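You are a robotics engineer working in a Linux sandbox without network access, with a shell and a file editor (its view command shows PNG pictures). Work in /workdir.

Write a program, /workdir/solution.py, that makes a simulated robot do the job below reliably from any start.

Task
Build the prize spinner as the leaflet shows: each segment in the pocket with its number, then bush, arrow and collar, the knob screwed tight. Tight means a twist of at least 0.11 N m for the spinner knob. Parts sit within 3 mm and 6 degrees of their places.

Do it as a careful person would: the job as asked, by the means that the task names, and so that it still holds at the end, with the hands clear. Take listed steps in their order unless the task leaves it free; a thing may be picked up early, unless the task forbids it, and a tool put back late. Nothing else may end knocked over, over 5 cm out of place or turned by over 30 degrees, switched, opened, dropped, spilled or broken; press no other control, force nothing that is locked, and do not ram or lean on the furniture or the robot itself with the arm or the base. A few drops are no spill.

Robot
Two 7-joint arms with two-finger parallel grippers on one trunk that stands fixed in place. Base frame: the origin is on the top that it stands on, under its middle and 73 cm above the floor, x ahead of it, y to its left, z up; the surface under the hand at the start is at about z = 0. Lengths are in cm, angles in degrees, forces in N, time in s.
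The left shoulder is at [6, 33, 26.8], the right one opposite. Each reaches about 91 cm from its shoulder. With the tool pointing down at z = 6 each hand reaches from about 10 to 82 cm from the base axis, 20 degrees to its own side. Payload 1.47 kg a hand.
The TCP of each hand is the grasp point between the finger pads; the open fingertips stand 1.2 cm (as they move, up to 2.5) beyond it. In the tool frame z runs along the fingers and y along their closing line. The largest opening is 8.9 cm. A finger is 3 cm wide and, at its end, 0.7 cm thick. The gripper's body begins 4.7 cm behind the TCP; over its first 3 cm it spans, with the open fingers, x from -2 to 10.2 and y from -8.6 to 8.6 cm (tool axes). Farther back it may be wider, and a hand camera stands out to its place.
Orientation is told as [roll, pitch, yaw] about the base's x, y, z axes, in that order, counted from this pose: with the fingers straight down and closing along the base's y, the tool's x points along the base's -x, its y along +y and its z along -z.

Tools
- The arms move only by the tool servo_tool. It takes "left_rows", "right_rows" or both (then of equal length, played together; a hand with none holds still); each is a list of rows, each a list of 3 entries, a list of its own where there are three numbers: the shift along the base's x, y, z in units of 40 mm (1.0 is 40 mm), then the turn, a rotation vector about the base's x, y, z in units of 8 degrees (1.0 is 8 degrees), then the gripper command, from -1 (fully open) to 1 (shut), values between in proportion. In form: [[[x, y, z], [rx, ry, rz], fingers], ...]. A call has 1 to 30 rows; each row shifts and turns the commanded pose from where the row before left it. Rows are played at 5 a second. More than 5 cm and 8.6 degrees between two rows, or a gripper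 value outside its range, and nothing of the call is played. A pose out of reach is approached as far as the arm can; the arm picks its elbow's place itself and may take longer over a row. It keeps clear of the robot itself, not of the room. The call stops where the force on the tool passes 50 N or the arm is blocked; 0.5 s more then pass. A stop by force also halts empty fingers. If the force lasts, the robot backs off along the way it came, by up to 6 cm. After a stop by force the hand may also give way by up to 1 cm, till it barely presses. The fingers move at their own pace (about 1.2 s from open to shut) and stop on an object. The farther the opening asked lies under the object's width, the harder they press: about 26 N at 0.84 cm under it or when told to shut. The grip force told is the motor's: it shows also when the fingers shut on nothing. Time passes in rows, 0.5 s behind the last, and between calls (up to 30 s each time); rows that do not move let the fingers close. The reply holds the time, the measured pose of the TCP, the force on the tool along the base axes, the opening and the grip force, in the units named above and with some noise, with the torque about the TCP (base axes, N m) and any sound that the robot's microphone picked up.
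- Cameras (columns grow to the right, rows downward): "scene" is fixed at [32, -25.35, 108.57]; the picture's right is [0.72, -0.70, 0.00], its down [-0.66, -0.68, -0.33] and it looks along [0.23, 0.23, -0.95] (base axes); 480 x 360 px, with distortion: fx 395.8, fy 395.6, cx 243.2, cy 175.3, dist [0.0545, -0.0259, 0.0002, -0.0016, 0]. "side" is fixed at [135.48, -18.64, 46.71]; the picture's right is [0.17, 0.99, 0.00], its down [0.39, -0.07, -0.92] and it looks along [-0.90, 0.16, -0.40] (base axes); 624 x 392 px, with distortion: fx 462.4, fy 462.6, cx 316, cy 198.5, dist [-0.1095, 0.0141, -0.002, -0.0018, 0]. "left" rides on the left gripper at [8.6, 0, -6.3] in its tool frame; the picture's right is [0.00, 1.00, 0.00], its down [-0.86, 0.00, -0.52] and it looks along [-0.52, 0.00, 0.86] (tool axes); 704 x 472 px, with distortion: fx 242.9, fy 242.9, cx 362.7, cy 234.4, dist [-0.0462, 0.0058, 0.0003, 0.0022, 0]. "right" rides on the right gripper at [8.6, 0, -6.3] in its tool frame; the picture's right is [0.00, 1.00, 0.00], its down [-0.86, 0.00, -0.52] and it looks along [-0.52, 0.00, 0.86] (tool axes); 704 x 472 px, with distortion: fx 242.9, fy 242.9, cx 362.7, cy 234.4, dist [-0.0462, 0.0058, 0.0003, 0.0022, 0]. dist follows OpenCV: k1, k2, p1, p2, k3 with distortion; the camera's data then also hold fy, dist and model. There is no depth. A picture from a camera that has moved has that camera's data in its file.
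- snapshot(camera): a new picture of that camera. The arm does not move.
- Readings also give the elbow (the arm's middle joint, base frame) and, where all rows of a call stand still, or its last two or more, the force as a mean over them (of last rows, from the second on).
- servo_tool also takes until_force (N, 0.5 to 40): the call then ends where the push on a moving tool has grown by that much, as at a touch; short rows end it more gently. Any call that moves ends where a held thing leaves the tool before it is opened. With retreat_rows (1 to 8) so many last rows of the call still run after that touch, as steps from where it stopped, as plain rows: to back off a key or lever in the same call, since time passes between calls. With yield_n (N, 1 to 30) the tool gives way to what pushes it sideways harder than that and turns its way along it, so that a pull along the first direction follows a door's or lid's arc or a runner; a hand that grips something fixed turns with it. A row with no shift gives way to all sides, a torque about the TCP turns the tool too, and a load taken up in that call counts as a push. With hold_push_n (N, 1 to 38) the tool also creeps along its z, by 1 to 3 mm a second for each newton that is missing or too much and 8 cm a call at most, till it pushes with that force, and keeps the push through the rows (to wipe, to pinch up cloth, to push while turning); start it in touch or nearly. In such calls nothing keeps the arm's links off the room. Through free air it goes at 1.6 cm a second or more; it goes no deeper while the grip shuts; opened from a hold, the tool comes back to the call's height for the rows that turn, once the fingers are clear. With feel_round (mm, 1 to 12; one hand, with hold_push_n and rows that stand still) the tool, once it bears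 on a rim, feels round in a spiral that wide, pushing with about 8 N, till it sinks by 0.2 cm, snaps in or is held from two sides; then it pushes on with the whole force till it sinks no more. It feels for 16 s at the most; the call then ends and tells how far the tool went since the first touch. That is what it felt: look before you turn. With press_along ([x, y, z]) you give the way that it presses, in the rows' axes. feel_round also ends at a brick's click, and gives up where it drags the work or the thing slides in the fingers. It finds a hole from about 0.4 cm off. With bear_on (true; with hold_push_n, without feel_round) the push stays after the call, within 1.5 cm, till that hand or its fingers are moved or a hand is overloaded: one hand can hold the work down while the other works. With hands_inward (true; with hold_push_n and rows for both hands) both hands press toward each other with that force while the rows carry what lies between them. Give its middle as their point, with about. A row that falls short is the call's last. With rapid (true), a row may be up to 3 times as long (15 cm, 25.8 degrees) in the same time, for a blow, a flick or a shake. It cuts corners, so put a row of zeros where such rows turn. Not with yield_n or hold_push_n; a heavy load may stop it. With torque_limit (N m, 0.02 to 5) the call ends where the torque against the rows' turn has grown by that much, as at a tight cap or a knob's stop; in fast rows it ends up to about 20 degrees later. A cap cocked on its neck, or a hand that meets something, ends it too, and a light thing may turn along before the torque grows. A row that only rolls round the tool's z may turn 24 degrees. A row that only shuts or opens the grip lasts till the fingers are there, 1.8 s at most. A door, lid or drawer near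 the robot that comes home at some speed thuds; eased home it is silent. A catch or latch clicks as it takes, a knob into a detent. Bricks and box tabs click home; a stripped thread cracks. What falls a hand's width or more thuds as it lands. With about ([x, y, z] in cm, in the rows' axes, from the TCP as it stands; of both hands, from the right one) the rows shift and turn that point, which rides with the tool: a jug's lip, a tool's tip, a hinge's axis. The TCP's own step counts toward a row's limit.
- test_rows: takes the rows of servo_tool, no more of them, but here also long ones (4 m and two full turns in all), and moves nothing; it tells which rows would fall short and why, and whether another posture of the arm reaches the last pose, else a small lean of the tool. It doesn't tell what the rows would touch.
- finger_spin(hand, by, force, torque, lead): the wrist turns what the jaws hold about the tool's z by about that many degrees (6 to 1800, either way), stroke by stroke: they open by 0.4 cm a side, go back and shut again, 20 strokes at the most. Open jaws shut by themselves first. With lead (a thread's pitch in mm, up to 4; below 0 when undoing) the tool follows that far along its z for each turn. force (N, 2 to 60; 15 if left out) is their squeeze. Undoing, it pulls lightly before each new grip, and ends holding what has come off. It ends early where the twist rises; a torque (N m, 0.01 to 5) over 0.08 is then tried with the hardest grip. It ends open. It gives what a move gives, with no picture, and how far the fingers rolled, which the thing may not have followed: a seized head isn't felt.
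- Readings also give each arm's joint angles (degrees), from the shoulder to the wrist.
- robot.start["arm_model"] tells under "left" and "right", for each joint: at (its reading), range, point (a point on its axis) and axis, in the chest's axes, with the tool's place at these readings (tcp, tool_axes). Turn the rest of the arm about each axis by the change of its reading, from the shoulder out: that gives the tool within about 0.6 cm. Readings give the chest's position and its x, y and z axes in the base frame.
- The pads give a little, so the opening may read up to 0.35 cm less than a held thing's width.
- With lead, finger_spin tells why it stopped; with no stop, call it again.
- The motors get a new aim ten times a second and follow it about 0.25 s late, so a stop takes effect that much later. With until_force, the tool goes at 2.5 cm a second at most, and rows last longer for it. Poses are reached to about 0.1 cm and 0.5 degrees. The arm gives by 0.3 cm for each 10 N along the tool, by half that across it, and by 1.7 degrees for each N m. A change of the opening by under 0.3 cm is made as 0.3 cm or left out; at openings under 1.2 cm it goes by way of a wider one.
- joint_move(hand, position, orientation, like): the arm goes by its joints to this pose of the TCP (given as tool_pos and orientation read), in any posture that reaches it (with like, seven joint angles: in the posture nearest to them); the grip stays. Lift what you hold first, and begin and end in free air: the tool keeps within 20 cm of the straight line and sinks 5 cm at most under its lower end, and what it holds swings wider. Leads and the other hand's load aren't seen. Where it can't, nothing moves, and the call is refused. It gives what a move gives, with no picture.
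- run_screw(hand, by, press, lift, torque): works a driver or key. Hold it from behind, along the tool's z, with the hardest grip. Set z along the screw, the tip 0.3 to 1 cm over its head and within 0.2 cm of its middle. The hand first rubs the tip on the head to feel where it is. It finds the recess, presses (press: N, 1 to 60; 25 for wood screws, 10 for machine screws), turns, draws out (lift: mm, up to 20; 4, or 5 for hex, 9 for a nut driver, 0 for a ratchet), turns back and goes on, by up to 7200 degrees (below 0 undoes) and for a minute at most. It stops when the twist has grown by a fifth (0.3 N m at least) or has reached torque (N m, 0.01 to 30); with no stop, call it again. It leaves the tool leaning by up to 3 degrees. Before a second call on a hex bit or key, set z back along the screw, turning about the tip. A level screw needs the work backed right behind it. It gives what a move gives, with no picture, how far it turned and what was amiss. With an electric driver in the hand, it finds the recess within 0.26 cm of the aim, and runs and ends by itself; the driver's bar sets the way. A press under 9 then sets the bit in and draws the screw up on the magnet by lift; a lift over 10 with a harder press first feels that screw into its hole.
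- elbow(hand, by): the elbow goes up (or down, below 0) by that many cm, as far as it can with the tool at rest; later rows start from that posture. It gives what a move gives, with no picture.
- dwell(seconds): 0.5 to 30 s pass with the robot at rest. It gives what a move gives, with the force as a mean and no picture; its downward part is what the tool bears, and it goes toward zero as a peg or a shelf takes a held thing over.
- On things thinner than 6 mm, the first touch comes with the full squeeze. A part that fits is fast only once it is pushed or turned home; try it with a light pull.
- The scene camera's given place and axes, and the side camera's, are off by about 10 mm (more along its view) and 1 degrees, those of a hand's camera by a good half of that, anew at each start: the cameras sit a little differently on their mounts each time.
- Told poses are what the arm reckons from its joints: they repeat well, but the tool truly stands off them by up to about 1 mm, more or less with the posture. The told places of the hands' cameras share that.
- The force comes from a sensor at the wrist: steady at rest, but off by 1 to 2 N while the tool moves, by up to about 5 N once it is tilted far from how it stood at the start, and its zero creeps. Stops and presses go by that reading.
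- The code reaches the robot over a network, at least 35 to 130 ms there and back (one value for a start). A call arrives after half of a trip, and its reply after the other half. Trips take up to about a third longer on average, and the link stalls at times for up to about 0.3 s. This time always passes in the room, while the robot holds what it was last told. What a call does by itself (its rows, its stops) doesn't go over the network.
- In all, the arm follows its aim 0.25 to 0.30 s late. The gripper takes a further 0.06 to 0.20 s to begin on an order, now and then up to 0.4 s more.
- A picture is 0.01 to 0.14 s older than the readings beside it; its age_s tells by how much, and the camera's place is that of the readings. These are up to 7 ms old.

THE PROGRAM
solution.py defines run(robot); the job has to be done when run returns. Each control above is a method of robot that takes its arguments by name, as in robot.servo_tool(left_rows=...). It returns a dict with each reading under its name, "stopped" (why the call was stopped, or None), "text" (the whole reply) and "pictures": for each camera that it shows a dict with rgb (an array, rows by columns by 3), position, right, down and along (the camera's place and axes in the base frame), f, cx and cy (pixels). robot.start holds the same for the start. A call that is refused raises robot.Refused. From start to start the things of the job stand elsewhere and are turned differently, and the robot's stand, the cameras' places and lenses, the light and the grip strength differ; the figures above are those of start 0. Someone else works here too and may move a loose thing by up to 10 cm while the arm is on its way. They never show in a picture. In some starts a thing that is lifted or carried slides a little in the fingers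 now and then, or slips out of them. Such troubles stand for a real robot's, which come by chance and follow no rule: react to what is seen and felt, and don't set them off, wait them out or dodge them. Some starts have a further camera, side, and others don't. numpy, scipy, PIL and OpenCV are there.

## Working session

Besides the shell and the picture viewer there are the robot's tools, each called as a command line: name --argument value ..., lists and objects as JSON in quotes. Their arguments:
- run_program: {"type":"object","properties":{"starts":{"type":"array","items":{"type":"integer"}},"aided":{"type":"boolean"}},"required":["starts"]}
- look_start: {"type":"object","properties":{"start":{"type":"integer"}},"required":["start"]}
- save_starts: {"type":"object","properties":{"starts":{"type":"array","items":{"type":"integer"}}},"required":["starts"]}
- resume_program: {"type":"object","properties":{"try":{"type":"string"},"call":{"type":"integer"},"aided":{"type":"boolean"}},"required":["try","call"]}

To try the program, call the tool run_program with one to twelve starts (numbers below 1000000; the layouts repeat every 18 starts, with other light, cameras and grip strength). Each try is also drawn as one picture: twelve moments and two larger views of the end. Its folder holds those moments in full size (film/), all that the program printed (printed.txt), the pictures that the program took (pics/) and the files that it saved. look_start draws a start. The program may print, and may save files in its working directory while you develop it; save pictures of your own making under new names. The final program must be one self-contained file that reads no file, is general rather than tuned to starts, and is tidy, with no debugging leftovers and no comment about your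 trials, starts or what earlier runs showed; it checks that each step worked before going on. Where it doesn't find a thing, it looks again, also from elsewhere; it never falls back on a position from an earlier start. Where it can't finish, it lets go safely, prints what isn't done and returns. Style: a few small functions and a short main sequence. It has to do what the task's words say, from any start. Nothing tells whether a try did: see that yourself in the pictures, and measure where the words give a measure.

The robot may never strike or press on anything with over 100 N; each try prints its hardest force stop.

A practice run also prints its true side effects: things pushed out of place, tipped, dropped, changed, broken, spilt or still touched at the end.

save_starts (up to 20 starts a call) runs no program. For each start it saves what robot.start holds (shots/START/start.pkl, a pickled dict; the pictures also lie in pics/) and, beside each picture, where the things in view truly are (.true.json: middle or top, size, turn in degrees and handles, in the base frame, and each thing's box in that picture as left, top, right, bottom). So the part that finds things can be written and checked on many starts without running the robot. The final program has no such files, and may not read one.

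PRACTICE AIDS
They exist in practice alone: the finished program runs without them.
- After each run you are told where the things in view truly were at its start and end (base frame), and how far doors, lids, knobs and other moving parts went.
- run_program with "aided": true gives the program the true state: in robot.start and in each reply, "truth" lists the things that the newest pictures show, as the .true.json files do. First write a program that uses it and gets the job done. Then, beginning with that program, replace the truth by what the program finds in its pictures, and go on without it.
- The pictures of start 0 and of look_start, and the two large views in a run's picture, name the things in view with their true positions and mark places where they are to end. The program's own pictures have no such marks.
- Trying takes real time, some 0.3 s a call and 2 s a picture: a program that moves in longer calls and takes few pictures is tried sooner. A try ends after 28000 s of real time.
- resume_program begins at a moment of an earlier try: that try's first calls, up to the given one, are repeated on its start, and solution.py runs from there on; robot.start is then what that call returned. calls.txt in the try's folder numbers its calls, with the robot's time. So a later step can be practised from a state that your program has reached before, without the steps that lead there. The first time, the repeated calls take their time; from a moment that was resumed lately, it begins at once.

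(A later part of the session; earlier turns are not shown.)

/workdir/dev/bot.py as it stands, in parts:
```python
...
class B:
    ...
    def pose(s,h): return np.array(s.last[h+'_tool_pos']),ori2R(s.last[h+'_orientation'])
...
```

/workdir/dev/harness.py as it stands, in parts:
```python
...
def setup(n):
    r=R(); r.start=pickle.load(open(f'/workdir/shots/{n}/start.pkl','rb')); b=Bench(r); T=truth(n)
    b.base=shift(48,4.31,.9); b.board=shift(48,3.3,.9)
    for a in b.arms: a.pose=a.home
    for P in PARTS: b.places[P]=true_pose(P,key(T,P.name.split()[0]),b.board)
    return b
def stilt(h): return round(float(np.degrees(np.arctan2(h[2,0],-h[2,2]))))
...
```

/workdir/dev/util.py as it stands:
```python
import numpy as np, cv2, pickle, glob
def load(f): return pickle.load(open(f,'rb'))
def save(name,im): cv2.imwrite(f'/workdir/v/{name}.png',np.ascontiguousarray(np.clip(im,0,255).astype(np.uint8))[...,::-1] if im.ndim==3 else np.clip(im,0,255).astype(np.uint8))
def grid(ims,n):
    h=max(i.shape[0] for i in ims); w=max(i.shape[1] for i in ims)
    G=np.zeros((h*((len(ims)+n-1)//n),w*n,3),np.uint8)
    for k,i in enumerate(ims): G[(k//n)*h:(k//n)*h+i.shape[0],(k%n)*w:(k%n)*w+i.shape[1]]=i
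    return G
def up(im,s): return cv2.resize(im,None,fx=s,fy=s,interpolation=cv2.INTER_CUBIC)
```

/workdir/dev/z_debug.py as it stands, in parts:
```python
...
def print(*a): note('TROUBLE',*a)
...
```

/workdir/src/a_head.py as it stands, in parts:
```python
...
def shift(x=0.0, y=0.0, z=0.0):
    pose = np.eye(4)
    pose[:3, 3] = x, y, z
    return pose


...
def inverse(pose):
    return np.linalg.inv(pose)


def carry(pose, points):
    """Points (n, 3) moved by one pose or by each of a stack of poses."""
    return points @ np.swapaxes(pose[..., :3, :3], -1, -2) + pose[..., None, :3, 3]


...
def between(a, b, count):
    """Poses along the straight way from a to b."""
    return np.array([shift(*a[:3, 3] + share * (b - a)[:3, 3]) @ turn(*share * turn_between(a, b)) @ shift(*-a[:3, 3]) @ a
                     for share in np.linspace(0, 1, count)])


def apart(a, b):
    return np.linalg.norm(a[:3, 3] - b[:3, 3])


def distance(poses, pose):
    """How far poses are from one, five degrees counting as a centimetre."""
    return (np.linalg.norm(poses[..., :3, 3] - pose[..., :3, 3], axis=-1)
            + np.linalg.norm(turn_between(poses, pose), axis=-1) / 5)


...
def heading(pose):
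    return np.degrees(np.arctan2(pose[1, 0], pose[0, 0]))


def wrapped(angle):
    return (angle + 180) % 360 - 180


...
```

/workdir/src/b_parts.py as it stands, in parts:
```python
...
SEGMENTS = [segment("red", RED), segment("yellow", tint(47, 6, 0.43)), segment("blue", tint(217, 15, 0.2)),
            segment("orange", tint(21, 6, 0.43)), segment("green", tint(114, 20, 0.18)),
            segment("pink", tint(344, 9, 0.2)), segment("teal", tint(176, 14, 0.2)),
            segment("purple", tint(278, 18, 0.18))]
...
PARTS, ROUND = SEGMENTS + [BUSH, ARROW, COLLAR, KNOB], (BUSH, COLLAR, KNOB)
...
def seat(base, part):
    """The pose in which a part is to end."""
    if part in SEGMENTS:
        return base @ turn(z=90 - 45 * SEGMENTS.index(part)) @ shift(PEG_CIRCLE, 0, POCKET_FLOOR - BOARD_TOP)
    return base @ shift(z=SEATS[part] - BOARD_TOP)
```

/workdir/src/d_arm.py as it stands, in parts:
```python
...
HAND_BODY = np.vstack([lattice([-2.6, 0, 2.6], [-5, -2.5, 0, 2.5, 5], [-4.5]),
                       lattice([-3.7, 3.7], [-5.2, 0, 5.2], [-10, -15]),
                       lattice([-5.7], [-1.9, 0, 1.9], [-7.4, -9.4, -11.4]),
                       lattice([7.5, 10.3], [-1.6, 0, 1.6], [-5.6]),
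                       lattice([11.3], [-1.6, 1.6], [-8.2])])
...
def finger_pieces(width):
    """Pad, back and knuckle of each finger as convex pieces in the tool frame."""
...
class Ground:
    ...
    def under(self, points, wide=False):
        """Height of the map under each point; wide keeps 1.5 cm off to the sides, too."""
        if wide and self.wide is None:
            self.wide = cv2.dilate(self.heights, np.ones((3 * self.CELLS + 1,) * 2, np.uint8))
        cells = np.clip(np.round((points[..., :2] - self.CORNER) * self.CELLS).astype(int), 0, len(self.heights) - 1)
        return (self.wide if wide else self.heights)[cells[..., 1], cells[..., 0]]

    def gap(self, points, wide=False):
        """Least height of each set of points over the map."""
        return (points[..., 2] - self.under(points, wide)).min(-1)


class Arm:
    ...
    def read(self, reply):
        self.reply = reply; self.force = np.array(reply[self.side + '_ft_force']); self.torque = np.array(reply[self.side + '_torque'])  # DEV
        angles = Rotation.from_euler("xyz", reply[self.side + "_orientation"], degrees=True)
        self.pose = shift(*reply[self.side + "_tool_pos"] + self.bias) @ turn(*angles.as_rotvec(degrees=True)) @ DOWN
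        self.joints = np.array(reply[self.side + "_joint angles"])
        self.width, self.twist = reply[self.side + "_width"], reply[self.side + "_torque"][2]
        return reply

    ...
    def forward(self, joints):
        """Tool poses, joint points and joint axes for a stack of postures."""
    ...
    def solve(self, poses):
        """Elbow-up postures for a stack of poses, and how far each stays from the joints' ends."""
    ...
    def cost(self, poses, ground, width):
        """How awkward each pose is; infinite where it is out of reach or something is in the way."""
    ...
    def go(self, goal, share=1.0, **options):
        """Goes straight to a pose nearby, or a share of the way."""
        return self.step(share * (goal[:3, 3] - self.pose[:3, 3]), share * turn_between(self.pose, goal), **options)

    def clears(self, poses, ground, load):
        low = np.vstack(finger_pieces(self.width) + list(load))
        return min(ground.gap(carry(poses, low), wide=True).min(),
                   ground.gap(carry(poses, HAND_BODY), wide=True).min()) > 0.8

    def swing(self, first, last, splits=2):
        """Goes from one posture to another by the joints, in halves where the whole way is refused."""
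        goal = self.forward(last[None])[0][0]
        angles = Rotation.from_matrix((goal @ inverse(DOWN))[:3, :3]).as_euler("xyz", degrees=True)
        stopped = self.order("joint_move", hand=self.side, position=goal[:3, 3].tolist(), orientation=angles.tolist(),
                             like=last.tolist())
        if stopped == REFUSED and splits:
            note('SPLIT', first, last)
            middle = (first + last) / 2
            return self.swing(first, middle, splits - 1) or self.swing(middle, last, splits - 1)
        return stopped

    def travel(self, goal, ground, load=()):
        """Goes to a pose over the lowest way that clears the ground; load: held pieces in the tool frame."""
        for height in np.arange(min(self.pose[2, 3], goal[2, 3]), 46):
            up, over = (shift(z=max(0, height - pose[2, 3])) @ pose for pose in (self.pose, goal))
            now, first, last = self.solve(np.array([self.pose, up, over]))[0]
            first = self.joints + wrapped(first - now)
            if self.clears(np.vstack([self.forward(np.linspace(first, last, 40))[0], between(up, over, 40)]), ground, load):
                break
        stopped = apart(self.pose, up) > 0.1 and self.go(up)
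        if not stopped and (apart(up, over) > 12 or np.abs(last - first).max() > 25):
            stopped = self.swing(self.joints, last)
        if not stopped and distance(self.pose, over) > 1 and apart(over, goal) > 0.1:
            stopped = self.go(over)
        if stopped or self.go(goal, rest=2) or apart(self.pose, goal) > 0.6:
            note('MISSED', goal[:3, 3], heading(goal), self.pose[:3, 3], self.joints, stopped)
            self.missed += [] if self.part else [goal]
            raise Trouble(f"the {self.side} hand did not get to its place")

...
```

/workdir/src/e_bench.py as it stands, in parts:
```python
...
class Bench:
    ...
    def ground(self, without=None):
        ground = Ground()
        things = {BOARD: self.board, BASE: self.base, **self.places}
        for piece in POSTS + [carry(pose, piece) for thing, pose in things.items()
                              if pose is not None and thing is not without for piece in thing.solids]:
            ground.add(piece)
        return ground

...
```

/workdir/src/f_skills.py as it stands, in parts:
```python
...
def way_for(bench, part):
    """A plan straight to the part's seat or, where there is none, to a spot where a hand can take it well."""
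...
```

```bash
cd /workdir && cat src/c_vision.py
```

```text
# ---------------------------------------------------------------- seeing

class View:
    """A picture of a hand's camera, with what the fingers hide masked out."""

    def __init__(self, picture, lens, gains, width):
        self.rgb = picture["rgb"].astype(np.float32) * np.float32(gains)
        self.matrix = np.array([[picture["f"], 0, picture["cx"]], [0, picture.get("fy", picture["f"]), picture["cy"]],
                                [0, 0, 1]])
        self.dist = np.array(picture.get("dist", np.zeros(5)), float)
        self.told = shift(*picture["position"])
        self.told[:3, :3] = Rotation.from_matrix(
            np.array([picture["right"], picture["down"], picture["along"]]).T).as_matrix()
        self.tool = self.told @ inverse(CAMERA)
        self.width = width
        self.likenesses = {}
        self.mount(lens)

    def mount(self, lens):
        """Applies the correction of the camera's place on the hand."""
        self.camera = self.told @ lens
        self.hidden = np.ones(self.rgb.shape[:2], np.uint8)
        self.hidden[3:-3, 3:-3] = 0
        self.hide(self.tool, finger_pieces(self.width) + [lattice([-2.7, 2.7], [-5, 5], [-4.4, -5])])

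    def hide(self, pose, pieces):
        """Masks out what lies behind some convex pieces."""
        mask = np.zeros_like(self.hidden)
        for piece in pieces:
            dense = (piece[:, None] + piece[None]).reshape(-1, 3) / 2
            cv2.fillConvexPoly(mask, cv2.convexHull(self.project(carry(pose, dense)).astype(np.int32)), 1)
        self.hidden |= cv2.dilate(mask, np.ones((7, 7), np.uint8))

    def flat(self, points, camera=None):
        camera = self.camera if camera is None else camera
        local = (points - camera[:3, 3]) @ camera[:3, :3]
        return local[..., :2] / np.maximum(local[..., 2:], 0.3)

    def project(self, points, camera=None):
        x, y = np.moveaxis(self.flat(points, camera), -1, 0)
        k1, k2, p1, p2, k3 = self.dist
        r2 = np.minimum(x * x + y * y, 5)
        scale = 1 + r2 * (k1 + r2 * (k2 + r2 * k3))
        bent = np.stack([x * scale + 2 * p1 * x * y + p2 * (r2 + 2 * x * x),
                         y * scale + 2 * p2 * x * y + p1 * (r2 + 2 * y * y)], -1)
        return bent * self.matrix.diagonal()[:2] + self.matrix[:2, 2]

    def ray(self, pixel):
        flat = cv2.undistortPoints(np.array(pixel, float).reshape(1, 1, 2), self.matrix, self.dist).ravel()
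        return self.camera[:3, :3] @ np.append(flat, 1)

    def sees(self, points):
        return sample(self.hidden, self.project(points), 1) == 0

    def likeness(self, colour):
        if colour not in self.likenesses:
            self.likenesses[colour] = colour(self.rgb)
        return self.likenesses[colour]


def sample(image, pixels, outside=0):
    grid = np.float32(pixels).reshape(len(pixels), -1, 2)
    values = cv2.remap(image, grid, None, cv2.INTER_LINEAR, borderValue=(outside,) * 4)
    return values.reshape(pixels.shape[:-1] + image.shape[2:])


def silhouette(view, pose, pieces, covers=()):
    """Points and tangents, in the part's frame, along the outline that convex pieces show in a view."""
    camera = inverse(pose) @ view.camera
    hulls = []
    for piece in list(pieces) + list(covers):
        flat = view.flat(piece, camera) * view.matrix[0, 0]
        order = cv2.convexHull(np.float32(flat), returnPoints=False).ravel()
        hulls.append((piece[order], flat[order], np.roll(flat[order], -1, 0) - flat[order]))
    points, tangents = [], []
    for index, (corners, _, sides) in enumerate(hulls[:len(pieces)]):
        run = np.r_[0, np.cumsum(np.linalg.norm(sides, axis=1))]
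        side, part = np.divmod(np.interp(np.arange(1, run[-1], max(2.5, run[-1] / 120)), run, np.arange(len(run))), 1)
        tangent = (np.roll(corners, -1, 0) - corners)[side.astype(int)]
        point = corners[side.astype(int)] + part[:, None] * tangent
        flat = view.flat(point, camera) * view.matrix[0, 0]
        free = np.ones(len(point), bool)
        for _, starts, others in hulls[:index] + hulls[index + 1:]:
            outward = others[:, ::-1] * [1, -1] / (np.linalg.norm(others, axis=1)[:, None] + 1e-9)
            free &= (flat @ outward.T - (starts * outward).sum(1)).max(1) > 1.5
        points.append(point[free])
        tangents.append(tangent[free])
    return np.vstack(points), np.vstack(tangents)


def edge_strength(view, lines, along, colour):
    """How sharply the picture changes, and the colour ends, at each step of some search lines."""
    def across(image):
        return sum(sample(image, lines + side * along[:, None]) for side in (-1, 0, 1)) / 3

    rgb = across(view.rgb)
    change = np.linalg.norm(gaussian_filter1d(rgb, 1.3, axis=1, order=1), axis=2)
    fall = -gaussian_filter1d(across(view.likeness(colour)), 1.8, axis=1, order=1) if colour else change / 2
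    strength = np.sqrt(change * np.maximum(fall, 0)) / (rgb.mean((1, 2))[:, None] + 40) * 200
    return np.where(sample(view.hidden, lines, 1) > 0, 0, strength)


def find_edges(view, pose, reach, points, tangents, colour, top=None):
    """For each model point in sight: the point, the edge pixel found across it, its normal and its strength.

    Where the points lie at the foot of a wall, the wall's top may be what shows instead.
    """
    world = carry(pose, points)
    keep = view.sees(world) if len(points) else []
    if not np.any(keep):
        return np.zeros((0, 3)), np.zeros((0, 2)), np.zeros((0, 2)), np.zeros(0)
    points, pixels = points[keep], view.project(world[keep])
    along = view.project(carry(pose, points + 0.01 * tangents[keep])) - pixels
    along /= np.linalg.norm(along, axis=1)[:, None] + 1e-12
    normals = along[:, ::-1] * [1, -1]
    steps = np.arange(-reach - 2, reach + 2.1, 0.5)
    lines = steps[:, None] * normals[:, None]
    strength = edge_strength(view, pixels[:, None] + lines, along, colour)
    if top:
        upper = edge_strength(view, view.project(carry(pose, prism(points[:, :2], top)))[:, None] + lines, along, colour)
        strength = 0.8 * np.maximum(strength, upper) + 0.5 * np.minimum(strength, upper)
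    best = (strength * np.exp(-0.5 * (steps / reach) ** 2))[:, 4:-4].argmax(1) + 4
    before, peak, after = (strength[np.arange(len(best)), best + k] for k in (-1, 0, 1))
    offsets = steps[best] + np.clip(0.25 * (before - after) / np.minimum(before - 2 * peak + after, -1e-6), -0.5, 0.5)
    return points, pixels + offsets[:, None] * normals, normals, peak


def fit(thing, views, pose, reaches, freedom=ANYWHERE, lens=None):
    """Pulls a thing's edges onto those in the views; freedom says how far each coordinate may plausibly move.

    Gives the pose and the share of its visible edges that were found. With lens, the views' mount is refined too.
    """
    spread = np.r_[freedom, [] if lens is None else [1, 1, 1, 1, 1, 1]]
    state, support = np.zeros(len(spread)), 0.0

    def placed(state):
        return shift(*pose[:3, 3]) @ nudge(state[:6]) @ shift(*-pose[:3, 3]) @ pose

    def misses(state):
        at, extra = placed(state), None if lens is None else lens @ nudge(state[6:])
        return np.concatenate([((view.project(carry(at, points), None if lens is None else view.told @ extra)
                                 - pixels) * normals).sum(1) for view, points, pixels, normals, _ in found])

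    for reach in reaches:
        at = placed(state)
        found = [(view, *find_edges(view, at, reach, *edge)) for view in views for edge in thing.edges(view, at)]
        trust = np.clip(np.concatenate([entry[4] for entry in found]) / 2 - 0.5, 0, 1)
        if trust.sum() < 8:
            return at, 0.0
        miss = misses(state)
        slope = np.array([(misses(state + 1e-3 * unit) - miss) / 1e-3 for unit in np.eye(len(state))]).T
        step = np.zeros(len(state))
        for _ in range(4):
            weighted = slope.T * trust / (1 + ((miss + slope @ step) / (reach / 4)) ** 2)
            step = -np.linalg.solve(weighted @ slope + np.diag(spread ** -2.0), weighted @ miss + state / spread ** 2)
        state = state + step
        support = np.mean(trust * np.exp(-0.5 * (miss + slope @ step) ** 2 / 0.8 ** 2))
        if lens is not None:
            for view in views:
                view.mount(lens @ nudge(state[6:]))
    return placed(state), support


def footprint(part, rest, cell):
    """Match filter for a part at rest seen from above: its outline against a band around it."""
    half = int((part.reach + 1.6) / cell)
    mask = np.zeros((2 * half + 1,) * 2, np.uint8)
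    for piece in part.pieces:
        corners = (carry(rest, piece - part.middle)[:, :2] / cell + half) * 16
        cv2.fillConvexPoly(mask, cv2.convexHull(corners.astype(np.int32)), 1, shift=4)
    band = (np.abs(cv2.distanceTransform(1 - mask, cv2.DIST_L2, 5) * cell - 0.7) < 0.4).astype(np.uint8)
    if part.bore and lean(rest) < 1:
        cv2.circle(mask, (half, half), int(part.bore / cell), 0, -1)
    return np.float32(mask / mask.sum() - band / band.sum())


def candidates(part, views, centre, span, height, allowed, count):
    """The likeliest spots for a part in a square about centre, each as poses in which it may rest there."""
    cell = 0.2
    xs, ys = (np.arange(-half, half, cell) + at for half, at in zip(span, centre))
    plane = lattice(xs, ys, [height]).reshape(len(ys), len(xs), 3)
    total, weight = np.zeros((2,) + plane.shape[:2], np.float32)
    for view in views:
        pixels = view.project(plane)
        share = (sample(view.hidden, pixels, 1) == 0) / ((plane - view.camera[:3, 3]) ** 2).sum(-1)
        total += share * sample(view.likeness(part.colour), pixels)
        weight += share
    picture = np.where(weight > 0, total / (weight + 1e-12), np.median(total[weight > 0] / weight[weight > 0]))
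    matches = np.array([cv2.filter2D(picture, -1, footprint(part, rest, cell)) for rest in part.rests])
    best, spots = matches.max(0) * allowed(plane), []
    while len(spots) < count and best.max() > 8:
        row, column = np.unravel_index(best.argmax(), best.shape)
        order = np.argsort(-matches[:, row, column])[:2] if part.radius < 1 or part is ARROW else range(len(matches))
        spots.append([shift(*plane[row, column]) @ part.rests[k] @ shift(*-part.middle) for k in order])
        best[np.linalg.norm(plane - plane[row, column], axis=-1) < 2.5] = 0
    return spots


def best_fit(thing, views, guesses, reaches=(12, 7, 4), freedom=ANYWHERE):
    fits = sorted((fit(thing, views, guess, reaches, freedom) for guess in guesses), key=lambda found: -found[1])
    return max((fit(thing, views, pose, (4, 3, 2, 2), freedom) for pose, _ in fits[:3]), key=lambda found: found[1])


def spot_base(view):
    """The base's pose and its support: the place from its white rim, the turn from its ribs and the tab at pocket 5."""
    plane = lattice(np.arange(10, 90, 0.25), np.arange(-35, 35, 0.25), [RIM_TOP]).reshape(280, 320, 3)
    picture = sample(view.likeness(white), view.project(plane)) * view.sees(plane)
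    radius = np.hypot(*np.mgrid[-56:57, -56:57]) / 4
    ring, beside = np.abs(radius - 11.6) < 0.45, np.abs(np.abs(radius - 11.6) - 1.5) < 0.5
    match = cv2.filter2D(np.float32(picture), -1, ring / ring.sum() - beside / beside.sum())
    centre = shift(*plane[np.unravel_index(match.argmax(), match.shape)][:2], BOARD_TOP)
    pose, support = best_fit(BASE, [view], centre @ np.array(spun(9)[:5]), (8, 5, 3), np.array([3, 3, 1, 1, 1, 10]))
    tab = lattice(np.linspace(-1.4, 1.4, 7), [-12.4, -12.7, -13, -13.3], [RIM_TOP - BOARD_TOP])
    ways = pose @ np.array(spun(45))
    shades = np.where(view.sees(carry(ways, tab)), sample(view.likeness(white), view.project(carry(ways, tab))), 255)
    return ways[shades.reshape(8, 4, 7).min(1).mean(1).argmin()], support
```

```bash
cd /workdir && cat src/e_bench.py; cat dev/z_debug.py; cat dev/sum.sh; cat dev/harness.py
```

```text
# ---------------------------------------------------------------- finding things

SURE = 0.5


class Bench:
    """The two arms and what is known of the things on the table."""

    def __init__(self, robot):
        self.arms = [Arm(robot, "right"), Arm(robot, "left")]
        self.active = self.arms[0]
        self.base = self.board = None
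        self.places, self.overview = {}, []

    def ground(self, without=None):
        ground = Ground()
        things = {BOARD: self.board, BASE: self.base, **self.places}
        for piece in POSTS + [carry(pose, piece) for thing, pose in things.items()
                              if pose is not None and thing is not without for piece in thing.solids]:
            ground.add(piece)
        return ground

    def move_base(self, pose):
        """Notes where the base, which stands loose, is now; what is on it has gone along."""
        pose = shift(*pose[:2, 3], BOARD_TOP) @ turn(z=heading(pose))
        for part, place in self.places.items():
            if apart(place, seat(self.base, part)) < 0.4:
                self.places[part] = pose @ inverse(self.base) @ place
        self.base = pose

    def park(self, arm):
        if apart(arm.pose, arm.home) > 1:
            arm.travel(arm.home, self.ground())

    def bring(self, arm, pose):
        """Takes an empty hand to a pose, with the other one out of the way."""
        if arm is not self.active:
            self.park(self.active)
            self.active = arm
        arm.travel(pose, self.ground())

    def views_from(self, arm, poses):
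        if arm.opening < OPEN:
            arm.grip(OPEN)
        views = []
        for pose in poses:
            self.bring(arm, pose)
            views.append(arm.look())
        return views

    def views_of(self, target, away, offsets):
        """Pictures of a point from the handiest direction, one for each offset of the hand."""
        turns = [(tilt, turn(z=yaw) @ turn(y=tilt) @ DOWN) for tilt in (0, 15, 30) for yaw in range(0, 360, 15)]
        aim = CAMERA[:3, 3] + CAMERA[:3, :3] @ [0, -0.24, 0.97] * away
        poses = np.array([[shift(*target) @ way @ shift(*offset - aim) for offset in offsets] for _, way in turns])
        ground, choices = self.ground(), []
        for arm in self.arms:
            costs = arm.cost(poses.reshape(-1, 4, 4), ground, OPEN).reshape(len(poses), -1).max(1)
            costs += [tilt / 15 for tilt, _ in turns] + distance(poses[:, 0], arm.pose) / 80
            choices.append((costs.min(), arm, poses[costs.argmin()]))
        cost, arm, chosen = min(choices, key=lambda choice: choice[0])
        if np.isinf(cost):
            raise Unreachable("no hand can look there")
        return self.views_from(arm, chosen)


def find_base(bench):
    arm = bench.arms[0]
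    for x, y in (48, -3), (40, -10), (56, -10), (48, 6):
        view, = bench.views_from(arm, [shift(x, y, 33) @ turn(z=90) @ turn(y=15) @ DOWN])
        pose, support = spot_base(view)
        note('find_base', support, pose[:3, 3], heading(pose))
        if support > 0.6:
            return bench.move_base(pose)
    raise Trouble("the base is not to be seen")


def measure_base(bench, views):
    """The base's pose as these views show it; it stands loose on the board."""
    pose, support = fit(BASE, views, bench.base, (14, 8, 5, 3, 2, 2), np.array([1, 1, 0.3, 0.3, 0.3, 2]))
    note('   base', support, pose[:3, 3], turn_between(np.eye(4), pose))
    if support < 0.52:
        raise Trouble("the base is not where it was")
    bench.move_base(pose)
    return pose


def calibrate(bench, arm):
    """Learns from views round the base how the hand's camera really sits, and its colour cast from the grey board."""
    poses = np.array([bench.base @ shift(x=aside) @ turn(z=yaw) @ shift(3, 0, 12) @ turn(y=10) @ DOWN
                      for yaw, aside in ((90, 6), (180, 0), (270, -6), (0, 0), (90, -6))])
    poses = poses[np.isfinite(arm.cost(poses, bench.ground(), OPEN))]
    views = bench.views_from(arm, poses[np.argsort(arm.solve(poses)[0][:, 6])])
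    base, support = fit(BASE, views, bench.base, (24, 16, 12, 8, 6, 4, 3, 2, 2), LEVEL, arm.lens)
    if support < 0.5:
        raise Trouble(f"the {arm.side} camera does not show the base clearly")
    bench.base, arm.lens = base, inverse(views[0].told) @ views[0].camera
    ring = carry(base, cylinder(14.2, 0, sides=90))
    cast = np.median(np.vstack([sample(view.rgb, view.project(ring))[view.sees(ring)] for view in views]), 0)
    arm.gains = arm.gains * cast.mean() / cast


def survey(bench, away=30):
    """Takes new pictures of the whole board and its surroundings."""
    targets = carry(bench.board, np.array([[24, 8, 0], [-24, 9, 0], [-24, -10, 0], [24, -10, 0]]))
    bench.overview = [bench.views_of(target, away, np.zeros((1, 3)))[0] for target in targets]
    bench.board = fit(BOARD, bench.overview, bench.board, (12, 8, 4, 2), LEVEL)[0]


def spots(bench, part, views, centre, span, count, raised=False):
    """Where a part may lie: on free board or table or, if raised, on top of other things."""
    ground = bench.ground(without=part)

    def allowed(plane):
        heights = ground.under(plane)
        return ((heights > BOARD_TOP + 0.1) == raised) & (heights < 9)

    return candidates(part, views, centre[:2], span, 3.6 if raised else 1.4, allowed, count)


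def take_stock(bench):
    """Notes where each part seems to lie, so that the hands keep clear of it."""
    for part in PARTS:
        found = [fit(part, bench.overview, spot[0], (4, 3, 2), np.array([1, 1, 0.3, 2, 2, 20]))
                 for spot in spots(bench, part, bench.overview, bench.board[:3, 3], (46, 28), 1 if part in SEGMENTS else 4)]
        if found:
            bench.places[part] = max(found, key=lambda entry: entry[1])[0]


def outward(board, poses):
    """How squarely the z of each pose points to the nearest edge of the board."""
    local = inverse(board) @ poses
    normal = (local[..., :2, 3] / [34, 16]) ** 3
    return (normal * local[..., :2, 2]).sum(-1) / (np.linalg.norm(normal, axis=-1) + 1e-9)


def top_up(bench, part, pose):
    """Bush and collar look alike from both ends: the top is the higher one or, as they topple off the board, the outer."""
    if part.bore and part in ROUND and pose[2, 2] + 0.5 * outward(bench.board, pose) < 0:
        return pose @ shift(z=part.held[1]) @ turn(x=180)
    return pose


def levelled(part, views, pose):
    """The pose of a part that stands flat on the board or the table, refined with that knowledge."""
    for floor in BOARD_TOP, 0:
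        if lean(pose) < (12 if part in ROUND else 3.5) and abs(pose[2, 3] - floor) < 0.25:
            return fit(part, views, shift(*pose[:2, 3], floor) @ turn(z=heading(pose)), (3, 2, 2), LEVEL)[0]
    return pose


def on_spindle(bench, pose):
    return np.linalg.norm(pose[:2, 3] - bench.base[:2, 3]) < 0.6


def merit(bench, part, pose, support):
    """A fit's support, less where a small part would not rest on anything or where white paint may mimic the collar."""
    if part not in ROUND:
        return support
    mimicry = 0.14 * (part is COLLAR)
    if on_spindle(bench, pose):
        return (support - mimicry) * (pose[2, 3] > SEATS[part] - 0.35)
    points = carry(pose, part.pieces[0])
    on_board = (np.abs(carry(inverse(bench.board), points)[:, :2]) < [33.7, 15.7]).all(1)
    radii = np.linalg.norm(points[:, :2] - bench.base[:2, 3], axis=1)
    gap = (points[:, 2] - np.where(radii < 12, RIM_TOP, BOARD_TOP * on_board)).min()
    return support - max(abs(gap) - 0.2, 0) / 2 - mimicry * (2 if radii.min() < 12.4 else 1)


def recognise(bench, part, views, guess):
    """The part's pose in close views, and its merit: at the guess, else near it, farther off or on top of something."""
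    def best(fits):
        return max(((pose, merit(bench, part, pose, support)) for pose, support in fits), key=lambda entry: entry[1])

    found = best([fit(part, views, guess, (3, 3, 2, 2)), best_fit(part, views, [guess])])
    for span, count, raised, enough in (3, 1, False, 0.75), (16, 3, False, 0.6), (12, 3, True, 0.6):
        if found[1] < enough:
            others = spots(bench, part, views, part.centre(guess), (span + part.reach,) * 2, count, raised)
            found = max([found] + [best([best_fit(part, views, spot)]) for spot in others], key=lambda entry: entry[1])
    note('recognise', part.name, found[1], found[0][:3, 3], lean(found[0]))
    return levelled(part, views, top_up(bench, part, found[0])), found[1]


def mask_stack(bench, views, part, pose):
    """Masks out so much of the spindle, and of what is on it, as stands higher than the part."""
    for view in views:
        if on_spindle(bench, pose) and part is not KNOB:
            view.hide(bench.base, [cylinder(0.35, pose[2, 3] + part.held[1] - BOARD_TOP, SPINDLE_TOP - BOARD_TOP)])
        for other, place in bench.places.items():
            if other is not part and on_spindle(bench, place) and place[2, 3] > pose[2, 3]:
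                view.hide(place, other.solids)


def inspect(bench, part, guess):
    """Looks closely at a guess and follows the part if it lies near by; notes its pose and gives the views."""
    offsets = np.array([[0, 4.5, 0], [4.5, 0, -1], [0, -4.5, 0]])[::2 if part in SEGMENTS else 1]
    for _ in range(3):
        views = bench.views_of(part.centre(guess), 15, offsets)
        mask_stack(bench, views, part, guess)
        pose, worth = recognise(bench, part, views, guess)
        near = np.linalg.norm(part.centre(pose) - part.centre(guess)) < 4
        if worth < (SURE if near else SURE - 0.15):
            break
        if near:
            bench.places[part] = pose
            bench.board = fit(BOARD, views, bench.board, (6, 3, 2), np.array([0.2, 0.2, 0.002, 0.01, 0.01, 0.1]))[0]
            return views
        guess = pose
    return None


def guesses(bench, part):
    """Where to look for a part: where it was last, in its seat, then wherever new pictures of the table suggest."""
    if part in bench.places:
        yield bench.places[part]
        del bench.places[part]
    yield seat(bench.base, part)
    for height in 30, 22:
        survey(bench, height)
        for raised in False, True:
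            yield from (spot[0] for spot in spots(bench, part, bench.overview, bench.board[:3, 3], (46, 28), 3, raised))


def locate(bench, part):
    for guess in guesses(bench, part):
        with suppress(Unreachable):
            if views := inspect(bench, part, guess):
                return views
    raise Trouble(f"the {part.name} is not to be seen")


import pickle,time,traceback
np.set_printoptions(precision=2,suppress=True,linewidth=200)
LOG=open('log.txt','w'); SHOTS=[]; STATE={'clock':0,'truth':{},'calls':0}
def note(*a):
    LOG.write(' '.join([f"[{STATE['clock']:.0f}s #{STATE['calls']} p{len(SHOTS)}]"]+[str(round(float(x),2) if isinstance(x,(float,np.floating)) else x) for x in a])+'\n'); LOG.flush()
def brief(name):
    t=STATE['truth'].get(name); return t and (t['centre'],t['yaw'],t['tilt'])
def true_of(part):
    t=[v for k,v in STATE['truth'].items() if part.name.split()[0] in k.split() and 'spinner' in k]; return t[0] if t else None
def in_tool(arm):
    t=true_of(arm.part); return t and (carry(inverse(arm.pose),np.array([t['centre']]))[0].round(1).tolist(),t['tilt'])
_stock=take_stock
def take_stock(bench):
    _stock(bench)
    for p in PARTS:
        t=true_of(p)
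        if t and (p not in bench.places or np.linalg.norm(p.centre(bench.places[p])-t['centre'])>1.8): note('STOCK wrong',p.name,t['centre'],bench.places.get(p,np.eye(4))[:3,3])
class Spy:
    def __init__(s,robot): s.r=robot; s.start=robot.start; s.Refused=robot.Refused; s.take(robot.start)
    def take(s,r):
        STATE['clock']=r.get('clock',STATE['clock']); t=r.get('truth') or []
        for x in (t.get('things',t) if isinstance(t,dict) else t): STATE['truth'][x['name']]=x
    def __getattr__(s,n):
        def call(**k):
            STATE['calls']+=1; r=getattr(s.r,n)(**k); s.take(r)
            if r.get('stopped') and 'until_force' not in k: note('STOP',n,r['stopped'])
            for key in r:
                if 'sound' in key and r[key]: note('SOUND',n,r[key])
            if n=='snapshot': STATE['pic']=r['pictures'][k['camera']]
            return r
        return call
def print(*a): note('TROUBLE',*a)
_look=Arm.look
def look(self):
    v=_look(self); p=dict(STATE['pic']); p['rgb']=cv2.imencode('.png',p['rgb'])[1]
    SHOTS.append(dict(pic=p,lens=self.lens,gains=self.gains,width=self.width,side=self.side,truth=dict(STATE['truth'])))
    if OFFS: note('off',self.side,self.pose[:3,3],round(heading(self.pose)),v.tool[:3,3]-self.pose[:3,3],turn_between(self.pose,v.tool))
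    return v
OFFS=False
Arm.look=look
_run=run
def run(robot):
    try: _run(Spy(robot))
    except Exception: note(traceback.format_exc())
    finally: note('end',[(k.split()[0 if 'segment' in k else -1],*brief(k)) for k in STATE['truth'] if 'spinner' in k]); pickle.dump(SHOTS,open('shots.pkl','wb'))
#!/bin/sh
# sum.sh RUN : the notable lines of each log
for d in /workdir/runs/$1_start*; do echo "== $(basename $d) $(tail -1 $d/log.txt | cut -c1-22)"; grep -h "TROUBLE\|SPLIT\|STOP\|SOUND\|MISSED\|STOCK\|Error\|Trouble:\|plan.*False\|FEEL\|NIP" $d/log.txt | grep -v "STOP finger" | cut -c1-${2:-150} | head -${3:-14}; done
import sys,time,glob,json,pickle; sys.path.insert(0,'/workdir/dev')
from util import *
STATE={}
def note(*a): pass
exec(''.join(open(f).read() for f in sorted(glob.glob('/workdir/src/[a-f]*.py'))))
np.set_printoptions(precision=1,suppress=True,linewidth=170)
class R: pass
def truth(n):
    T={}
    for f in glob.glob(f'/workdir/shots/{n}/pics/*.true.json'):
        d=json.load(open(f)); d=d.get('things',d) if isinstance(d,dict) else d
        for t in d: T[t['name']]=t
    return T
def key(T,name): return [v for k,v in T.items() if name in k.split()][0]
def true_pose(P,t,board):
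    c=np.array(t['centre'],float); loc=(inverse(board)@shift(*c))[:2,3]; n=(loc/[34,16])**9; n/=np.linalg.norm(n)+1e-30
    Rt=turn(*(np.cross([0,0,1],[*n,0])*t['tilt']))
    if P is ARROW and t['tilt']<15: Rt=np.eye(4)
    off=[-.2,0,-1.1] if P in SEGMENTS else [-1.2,0,-.6] if P is ARROW else -P.middle
    return shift(*c)@Rt@turn(z=t['yaw']+(90 if P in SEGMENTS else 0))@shift(*off)
def setup(n):
    r=R(); r.start=pickle.load(open(f'/workdir/shots/{n}/start.pkl','rb')); b=Bench(r); T=truth(n)
    b.base=shift(48,4.31,.9); b.board=shift(48,3.3,.9)
    for a in b.arms: a.pose=a.home
    for P in PARTS: b.places[P]=true_pose(P,key(T,P.name.split()[0]),b.board)
    return b
def stilt(h): return round(float(np.degrees(np.arctan2(h[2,0],-h[2,2]))))
def solve(b,P):
    out=[]
    for k in range(4):
        try: direct,(arm,g,goal)=way_for(b,P)
        except Trouble as e: out.append('FAIL'); break
        out.append(f"{arm.side[0]}{stilt(g)}"+('' if direct else f"(w{stilt(b.places[P]@g)} l{lean(goal):.0f})")+f"/{STATE['cost']:.0f}")
        if direct: break
        b.places[P]=goal if lean(goal)>60 else shift(*goal[:2,3],.9)@turn(z=heading(goal))
    b.places[P]=seat(b.base,P)
    return '>'.join(out)
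if __name__=='__main__':
  for n in map(int,sys.argv[1:]) if sys.argv[1:] else range(18):
    b=setup(n); t0=time.time()
    print(n,' '.join(P.name[:3]+':'+solve(b,P) for P in PARTS),f'{time.time()-t0:.0f}s',flush=True)
```

```bash
cd /workdir && mkdir -p bak/ctx5 && cp src/*.py bak/ctx5/ && python3 - <<'P'
import re
p='src/d_arm.py'; s=open(p).read()
old=s[s.index("    def clears(self"):s.index("    def swing(self")]
new='''    def clears(self, postures, ground, load):
        """Whether hand and load stay over the ground from posture to posture, by the joints as well as straight."""
        poses = np.vstack([way for leg in zip(postures, postures[1:]) for way in
                           (self.forward(np.linspace(*leg, 30))[0], between(*self.forward(np.array(leg))[0], 30))])
        low = np.vstack(finger_pieces(self.width) + list(load))
        return min(ground.gap(carry(poses, low), wide=True).min(),
                   ground.gap(carry(poses, HAND_BODY), wide=True).min()) > 0.8

    def detours(self, first, last, ground):
        """Ways between two postures that lead through a third one to either side."""
        way = self.forward(np.linspace(first, last, 5))[0]
        side = np.cross(way[-1, :3, 3] - way[0, :3, 3], [0, 0, 1])
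        poses = np.vstack([shift(*aside * side / (np.linalg.norm(side) + 1e-9)) @ way[1:-1] for aside in (7, -7, 14, -14)])
        postures = self.solve(poses)[0][np.isfinite(self.cost(poses, ground, self.width))]
        return [[first, middle, last] for middle in postures]

    def route(self, goal, ground, load):
        """The lowest clear way to a pose, with a load also a roundabout one: the poses over its ends and its postures."""
        for height in np.arange(min(self.pose[2, 3], goal[2, 3]), 46):
            up, over = (shift(z=max(0, height - pose[2, 3])) @ pose for pose in (self.pose, goal))
            now, first, last = self.solve(np.array([self.pose, up, over]))[0]
            first = self.joints + wrapped(first - now)
            for postures in [[first, last]] + (self.detours(first, last, ground) if load else []):
                if self.clears(postures, ground, load):
                    return up, over, postures
        return up, over, [first, last]

'''
s=s.replace(old,new)
old=s[s.index("    def travel(self"):s.index("        if not stopped and distance(self.pose, over) > 1")]
new='''    def travel(self, goal, ground, load=()):
        """Goes to a pose clear of the ground; load: held pieces in the tool frame."""
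        up, over, postures = self.route(goal, ground, load)
        stopped = apart(self.pose, up) > 0.1 and self.go(up)
        if len(postures) > 2 or apart(up, over) > 12 or np.abs(postures[-1] - postures[0]).max() > 25:
            for posture in postures[1:]:
                stopped = stopped or self.swing(self.joints, posture)
'''
s=s.replace(old,new)
open(p,'w').write(s)
P
cat > dev/t24.py <<'P'
import sys; sys.path.insert(0,'/workdir/dev')
from harness import *
import harness as H
for n in map(int,sys.argv[1:]):
    b=setup(n); out=[]; t=0
    for P in PARTS:
        try: direct,(arm,g,goal)=way_for(b,P)
        except Trouble: continue
        arm.pose=b.places[P]@g; arm.joints=arm.solve(arm.pose[None])[0][0]; arm.width=2*P.radius; hold=inverse(g)
        load=[carry(hold,p) for p in P.solids]
        h=(1.9 if P in SEGMENTS else 9.8-goal[2,3]) if direct else 2
        G=b.ground(without=P); t0=time.time()
        up,over,post=arm.route(shift(z=h)@goal@g,G,load); t=max(t,time.time()-t0)
        d=arm.detours; arm.detours=lambda *a:[]; up0,_,_=arm.route(shift(z=h)@goal@g,G,load); del arm.detours
        out.append(f"{P.name[:3]}:{up0[2,3]-arm.pose[2,3]:.0f}>{up[2,3]-arm.pose[2,3]:.0f}{'v'*(len(post)-2)}")
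        b.places[P]=seat(b.base,P); arm.pose=arm.home
    print(n,' '.join(out),f'{t:.1f}s',flush=True)
P
nproc; (for k in "0 1 2 3 4" "5 6 7 8" "9 10 11 12 13" "14 15 16 17"; do OMP_NUM_THREADS=1 python3 dev/t24.py $k & done; wait) 2>&1 | sort -n
```

```text
2
0 red:3>3 yel:9>9 blu:3>3 ora:9>2v gre:9>5v pin:3>1v tea:3>3 pur:9>9 bus:4>2v arr:7>1v col:5>1v kno:4>1v 2.6s
1 red:3>3 yel:9>9 blu:3>3 ora:9>1v gre:9>5v pin:3>1v tea:9>6v pur:9>9 bus:3>3 arr:8>2v col:4>2v kno:2>2 2.5s
2 red:3>3 yel:9>9 blu:5>3v ora:9>3v gre:9>5v pin:3>1v tea:7>5v pur:9>9 bus:5>1v arr:8>1v col:6>1v kno:1>1 2.7s
3 red:3>3 yel:9>9 blu:5>5 ora:3>3 gre:9>5v pin:3>2v tea:2>2 pur:9>9 bus:7>3v arr:8>2v col:3>3 kno:5>1v 2.7s
4 red:3>3 yel:9>9 blu:4>3v ora:9>3v gre:9>5v pin:3>1v tea:2>2 pur:9>9 bus:5>2v arr:7>1v col:3>1v kno:2>2 1.2s
5 red:3>3 yel:9>9 blu:3>3 ora:9>9 gre:9>5v pin:3>2v tea:2>1v pur:5>5 bus:7>1v arr:8>1v col:5>1v kno:2>2 2.5s
6 red:3>3 yel:9>9 blu:3>3 ora:9>2v gre:9>5v pin:3>2v tea:9>5v pur:9>9 bus:6>1v arr:8>2v col:6>1v kno:1>1 2.5s
7 red:3>3 yel:9>9 blu:3>3 ora:9>2v gre:9>5v pin:3>1v tea:2>1v pur:9>9 bus:4>3v arr:8>2v col:6>1v kno:4>1v 2.5s
8 red:3>3 yel:9>9 blu:3>3 ora:9>3v gre:9>5v pin:3>1v tea:5>2v pur:9>9 bus:5>3v arr:8>2v col:5>1v kno:1>1 2.5s
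9 red:3>3 yel:9>9 blu:2>2 ora:9>9 gre:9>5v pin:3>2v tea:2>1v pur:9>9 bus:3>2v arr:8>2v col:6>1v kno:4>1v 2.7s
10 red:3>3 yel:9>9 blu:3>3 ora:9>3v gre:9>5v pin:3>2v tea:2>1v pur:9>9 bus:6>3v arr:8>2v col:1>1 kno:2>2 2.7s
11 red:3>3 yel:9>9 blu:3>3 ora:9>3v gre:9>5v pin:3>2v tea:2>1v pur:9>9 bus:6>1v arr:8>1v col:4>4 kno:5>1v 2.6s
12 red:3>3 yel:9>9 blu:3>3 ora:9>3v gre:9>5v pin:3>2v tea:8>5v pur:9>9 bus:7>1v arr:6>2v col:5>1v kno:6>1v 2.7s
13 red:3>3 yel:9>9 blu:7>7 ora:9>3v gre:9>5v pin:3>1v tea:2>1v pur:9>9 bus:4>3v arr:8>2v col:3>1v kno:4>1v 1.2s
14 red:3>3 yel:9>9 blu:9>4v ora:9>2v gre:9>5v pin:3>1v tea:2>1v pur:9>9 bus:2>1v arr:8>2v col:6>1v kno:5>1v 2.5s
15 red:3>3 yel:9>9 blu:3>3 ora:9>3v gre:9>5v pin:3>3 tea:7>6v pur:9>9 bus:6>1v arr:8>2v col:3>3 kno:5>1v 2.4s
16 red:3>3 yel:9>9 blu:5>5 ora:9>2v gre:9>5v pin:3>2v tea:5>5 pur:9>9 bus:5>2v arr:8>2v col:5>1v kno:2>2 2.5s
17 red:3>3 yel:9>9 blu:3>3 ora:9>1v gre:9>5v pin:3>2v tea:2>1v pur:9>9 bus:3>2v arr:8>1v col:6>1v kno:1>1 2.6s
```

```bash
cd /workdir && cat > dev/t25.py <<'P'
import sys; sys.path.insert(0,'/workdir/dev')
from harness import *
n=int(sys.argv[1]); b=setup(n)
for P in SEGMENTS:
    direct,(arm,g,goal)=way_for(b,P)
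    if P.name[:3] in sys.argv[2:]:
        arm.pose=b.places[P]@g; arm.joints=arm.solve(arm.pose[None])[0][0]; arm.width=2*P.radius; hold=inverse(g)
        load=[carry(hold,p) for p in P.solids]; G=b.ground(without=P); end=shift(z=1.9)@goal@g
        print(P.name,arm.side,'tilt',stilt(g),'from',arm.pose[:3,3],heading(arm.pose),'to',end[:3,3],heading(end))
        up=shift(z=5)@arm.pose; over=shift(z=max(0,up[2,3]-end[2,3]))@end
        first,last=arm.solve(np.array([up,over]))[0]; print(first,last)
        ds=arm.detours(first,last,G); print(len(ds))
        for post in [[first,last]]+ds:
            poses=np.vstack([arm.forward(np.linspace(*leg,30))[0] for leg in zip(post,post[1:])])
            gaps=[G.gap(carry(poses,x),wide=True) for x in (np.vstack(finger_pieces(arm.width)),np.vstack(load),HAND_BODY)]
            print(arm.forward(np.array(post))[0][1,:3,3],[(round(float(x.min()),1),int(x.argmin())) for x in gaps])
    b.places[P]=seat(b.base,P); arm.pose=arm.home
P
python3 dev/t25.py 8 yel pur gre
```

```text
yellow segment left tilt 0 from [29.5  1.8  4.2] -62.000000000000014 to [52.6  8.9  7.5] -99.0
[ 53.   -1.7   0.  144.   -0.   37.7  -9. ] [ 27.3  20.3   0.  114.4  -0.   45.3 -71.7]
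12
[52.6  8.9  9.2] [(-1.6, 26), (-2.5, 28), (5.3, 28)]
[37.3 -4.6  9.6] [(-1.8, 56), (-2.6, 58), (5.2, 58)]
[43.2 -3.4  9.7] [(-1.7, 55), (-2.6, 58), (5.2, 58)]
[49.1 -1.1  9.6] [(-1.7, 48), (-2.6, 58), (5.2, 58)]
[33.2  8.8  9.6] [(-1.1, 51), (-2.5, 58), (5.4, 57)]
[39.1 10.   9.7] [(2.3, 57), (-2.5, 57), (5.6, 53)]
[44.9 12.3  9.6] [(2.3, 56), (-2.5, 57), (6.5, 54)]
[ 39.4 -11.3   9.6] [(-1.7, 55), (-2.6, 58), (5.2, 58)]
[ 45.3 -10.    9.7] [(-1.6, 51), (-2.6, 58), (5.3, 58)]
[51.1 -7.8  9.6] [(2.3, 56), (-2.6, 58), (5.3, 58)]
[31.1 15.4  9.6] [(2.6, 57), (-2.4, 58), (7.4, 53)]
[37.  16.7  9.7] [(2.5, 57), (-2.5, 58), (6.6, 57)]
[42.9 19.   9.6] [(2.4, 56), (-4.7, 29), (5.1, 29)]
green segment left tilt 0 from [66.5  1.8  4.2] -131.0 to [48.  -2.2  7.5] 54.00000000000001
[  27.3   51.1    0.    63.5   -0.    65.4 -103.7] [ 40.   24.2   0.  108.4  -0.   47.4  94. ]
10
[48.  -2.2  9.2] [(2.3, 28), (1.5, 27), (5.3, 28)]
[61.   6.6  9.5] [(2.2, 58), (-2.5, 56), (5.2, 58)]
[56.5  5.2  9.6] [(2.2, 58), (-2.6, 56), (5.2, 58)]
[51.6  4.6  9.5] [(-1.7, 47), (-2.6, 56), (5.2, 57)]
[64.  -7.1  9.5] [(2.3, 58), (1.6, 57), (5.3, 58)]
[59.5 -8.4  9.6] [(2.3, 58), (1.5, 57), (5.3, 58)]
[54.6 -9.1  9.5] [(2.2, 58), (1.5, 55), (5.3, 57)]
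[59.5 13.5  9.5] [(-1.7, 51), (-2.6, 57), (5.2, 58)]
[55.  12.1  9.6] [(-1.7, 52), (-2.6, 57), (5.2, 58)]
[50.1 11.4  9.5] [(-1.7, 53), (-2.6, 57), (5.3, 57)]
[ 56.1 -16.    9.5] [(2.3, 58), (1.7, 56), (9.2, 59)]
purple segment left tilt 40 from [81.4  2.8  4.6] -50.00000000000001 to [43.   9.6  7.9] -63.000000000000014
[ 19.1  60.8   0.   59.1  40.4  30.6 -60.8] [  30.3   -0.4    0.   148.2   98.2   20.5 -124.9]
9
[43.   9.6  9.6] [(-0.6, 26), (-2.1, 28), (5.3, 21)]
[75.5  8.1 11.7] [(-0.3, 54), (-2.2, 58), (7.0, 49)]
[66.4  8.7 12.6] [(0.1, 53), (-2.3, 58), (8.0, 53)]
[55.9 11.6 12. ] [(1.0, 52), (-2.5, 58), (6.6, 29)]
[73.  -5.7 11.7] [(-0.6, 55), (-2.2, 58), (5.0, 51)]
[64.  -5.  12.6] [(-0.8, 54), (-2.4, 58), (4.9, 47)]
[53.4 -2.2 12. ] [(-1.0, 51), (-2.5, 58), (4.5, 40)]
[ 71.8 -12.6  11.7] [(-0.8, 56), (-2.2, 58), (5.2, 51)]
[ 62.8 -11.9  12.6] [(-0.9, 55), (-2.4, 58), (4.8, 49)]
[52.2 -9.1 12. ] [(-1.1, 53), (-2.5, 58), (4.3, 45)]
```

```bash
cd /workdir && python3 - <<'P'
import cv2,numpy as np,time
h=np.random.rand(1120,1120).astype(np.float32)
for k in (np.ones((25,25),np.uint8),cv2.getStructuringElement(cv2.MORPH_ELLIPSE,(25,25))):
    t=time.time(); cv2.dilate(h,k); print(time.time()-t)
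p='src/d_arm.py'; s=open(p).read()
s=s.replace("np.ones((3 * self.CELLS + 1,) * 2, np.uint8))","cv2.getStructuringElement(cv2.MORPH_ELLIPSE, (3 * self.CELLS + 1,) * 2))")
open(p,'w').write(s)
P
(for k in "0 1 2 3 4 5 6 7 8" "9 10 11 12 13 14 15 16 17"; do OMP_NUM_THREADS=1 python3 dev/t24.py $k & done; wait) 2>&1 | sort -n
```

```text
0.004129886627197266
0.0358576774597168
0 red:3>3 yel:9>4v blu:2>2 ora:9>1v gre:5>5 pin:3>1v tea:3>2v pur:9>9 bus:4>2v arr:7>1v col:5>1v kno:4>1v 1.0s
1 red:3>3 yel:9>4v blu:2>2 ora:9>1v gre:5>5 pin:3>1v tea:9>6v pur:9>9 bus:3>3 arr:7>2v col:3>1v kno:2>2 1.1s
2 red:3>3 yel:9>4v blu:5>3v ora:9>3v gre:5>5 pin:3>1v tea:7>5v pur:9>8v bus:5>1v arr:8>1v col:5>1v kno:1>1 1.1s
3 red:3>3 yel:9>4v blu:5>5 ora:3>3 gre:5>5 pin:3>2v tea:2>1v pur:9>9 bus:6>1v arr:7>2v col:1>1 kno:5>1v 1.1s
4 red:3>3 yel:9>4v blu:4>3v ora:9>2v gre:5>5 pin:3>1v tea:2>2 pur:9>9 bus:5>1v arr:7>1v col:3>1v kno:2>2 1.1s
5 red:3>3 yel:9>4v blu:3>3 ora:9>2v gre:5>5 pin:3>2v tea:2>1v pur:5>5 bus:6>1v arr:8>1v col:5>1v kno:2>2 0.7s
6 red:3>3 yel:9>4v blu:2>2 ora:9>2v gre:5>5 pin:3>2v tea:2>2 pur:9>9 bus:6>1v arr:7>2v col:5>1v kno:1>1 1.2s
7 red:3>3 yel:9>4v blu:2>2 ora:9>2v gre:5>5 pin:3>1v tea:2>1v pur:9>6v bus:4>3v arr:7>2v col:5>1v kno:4>1v 0.7s
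8 red:3>3 yel:9>4v blu:2>2 ora:9>2v gre:5>5 pin:3>1v tea:2>2 pur:9>9 bus:3>2v arr:7>2v col:5>1v kno:1>1 0.9s
9 red:3>3 yel:9>4v blu:3>2v ora:9>2v gre:5>5 pin:3>1v tea:2>1v pur:9>9 bus:4>4 arr:7>2v col:6>1v kno:4>1v 1.1s
10 red:3>3 yel:9>4v blu:2>2 ora:9>3v gre:5>5 pin:3>2v tea:2>1v pur:9>9 bus:5>3v arr:7>2v col:1>1 kno:2>2 1.1s
11 red:3>3 yel:9>4v blu:3>3 ora:9>2v gre:5>5 pin:3>2v tea:2>1v pur:9>9 bus:5>1v arr:8>1v col:4>2v kno:4>1v 0.8s
12 red:3>3 yel:9>4v blu:2>2 ora:9>2v gre:5>5 pin:3>2v tea:2>2 pur:9>9 bus:6>1v arr:6>2v col:5>1v kno:4>1v 1.1s
13 red:3>3 yel:9>4v blu:7>7 ora:9>1v gre:5>5 pin:3>1v tea:2>1v pur:9>9 bus:4>3v arr:7>2v col:3>1v kno:4>1v 1.2s
14 red:3>3 yel:9>4v blu:9>4v ora:9>2v gre:5>5 pin:3>1v tea:2>1v pur:9>7v bus:2>1v arr:7>2v col:6>1v kno:4>1v 0.9s
15 red:3>3 yel:9>4v blu:2>2 ora:9>3v gre:5>5 pin:3>3 tea:7>6v pur:9>9 bus:6>1v arr:7>2v col:3>3 kno:4>1v 1.0s
16 red:3>3 yel:9>4v blu:5>5 ora:9>2v gre:5>5 pin:3>2v tea:5>5 pur:9>9 bus:5>1v arr:7>2v col:5>1v kno:2>2 1.2s
17 red:3>3 yel:9>4v blu:2>2 ora:9>1v gre:5>5 pin:3>1v tea:2>1v pur:9>9 bus:4>2v arr:8>1v col:5>1v kno:1>1 1.2s
```

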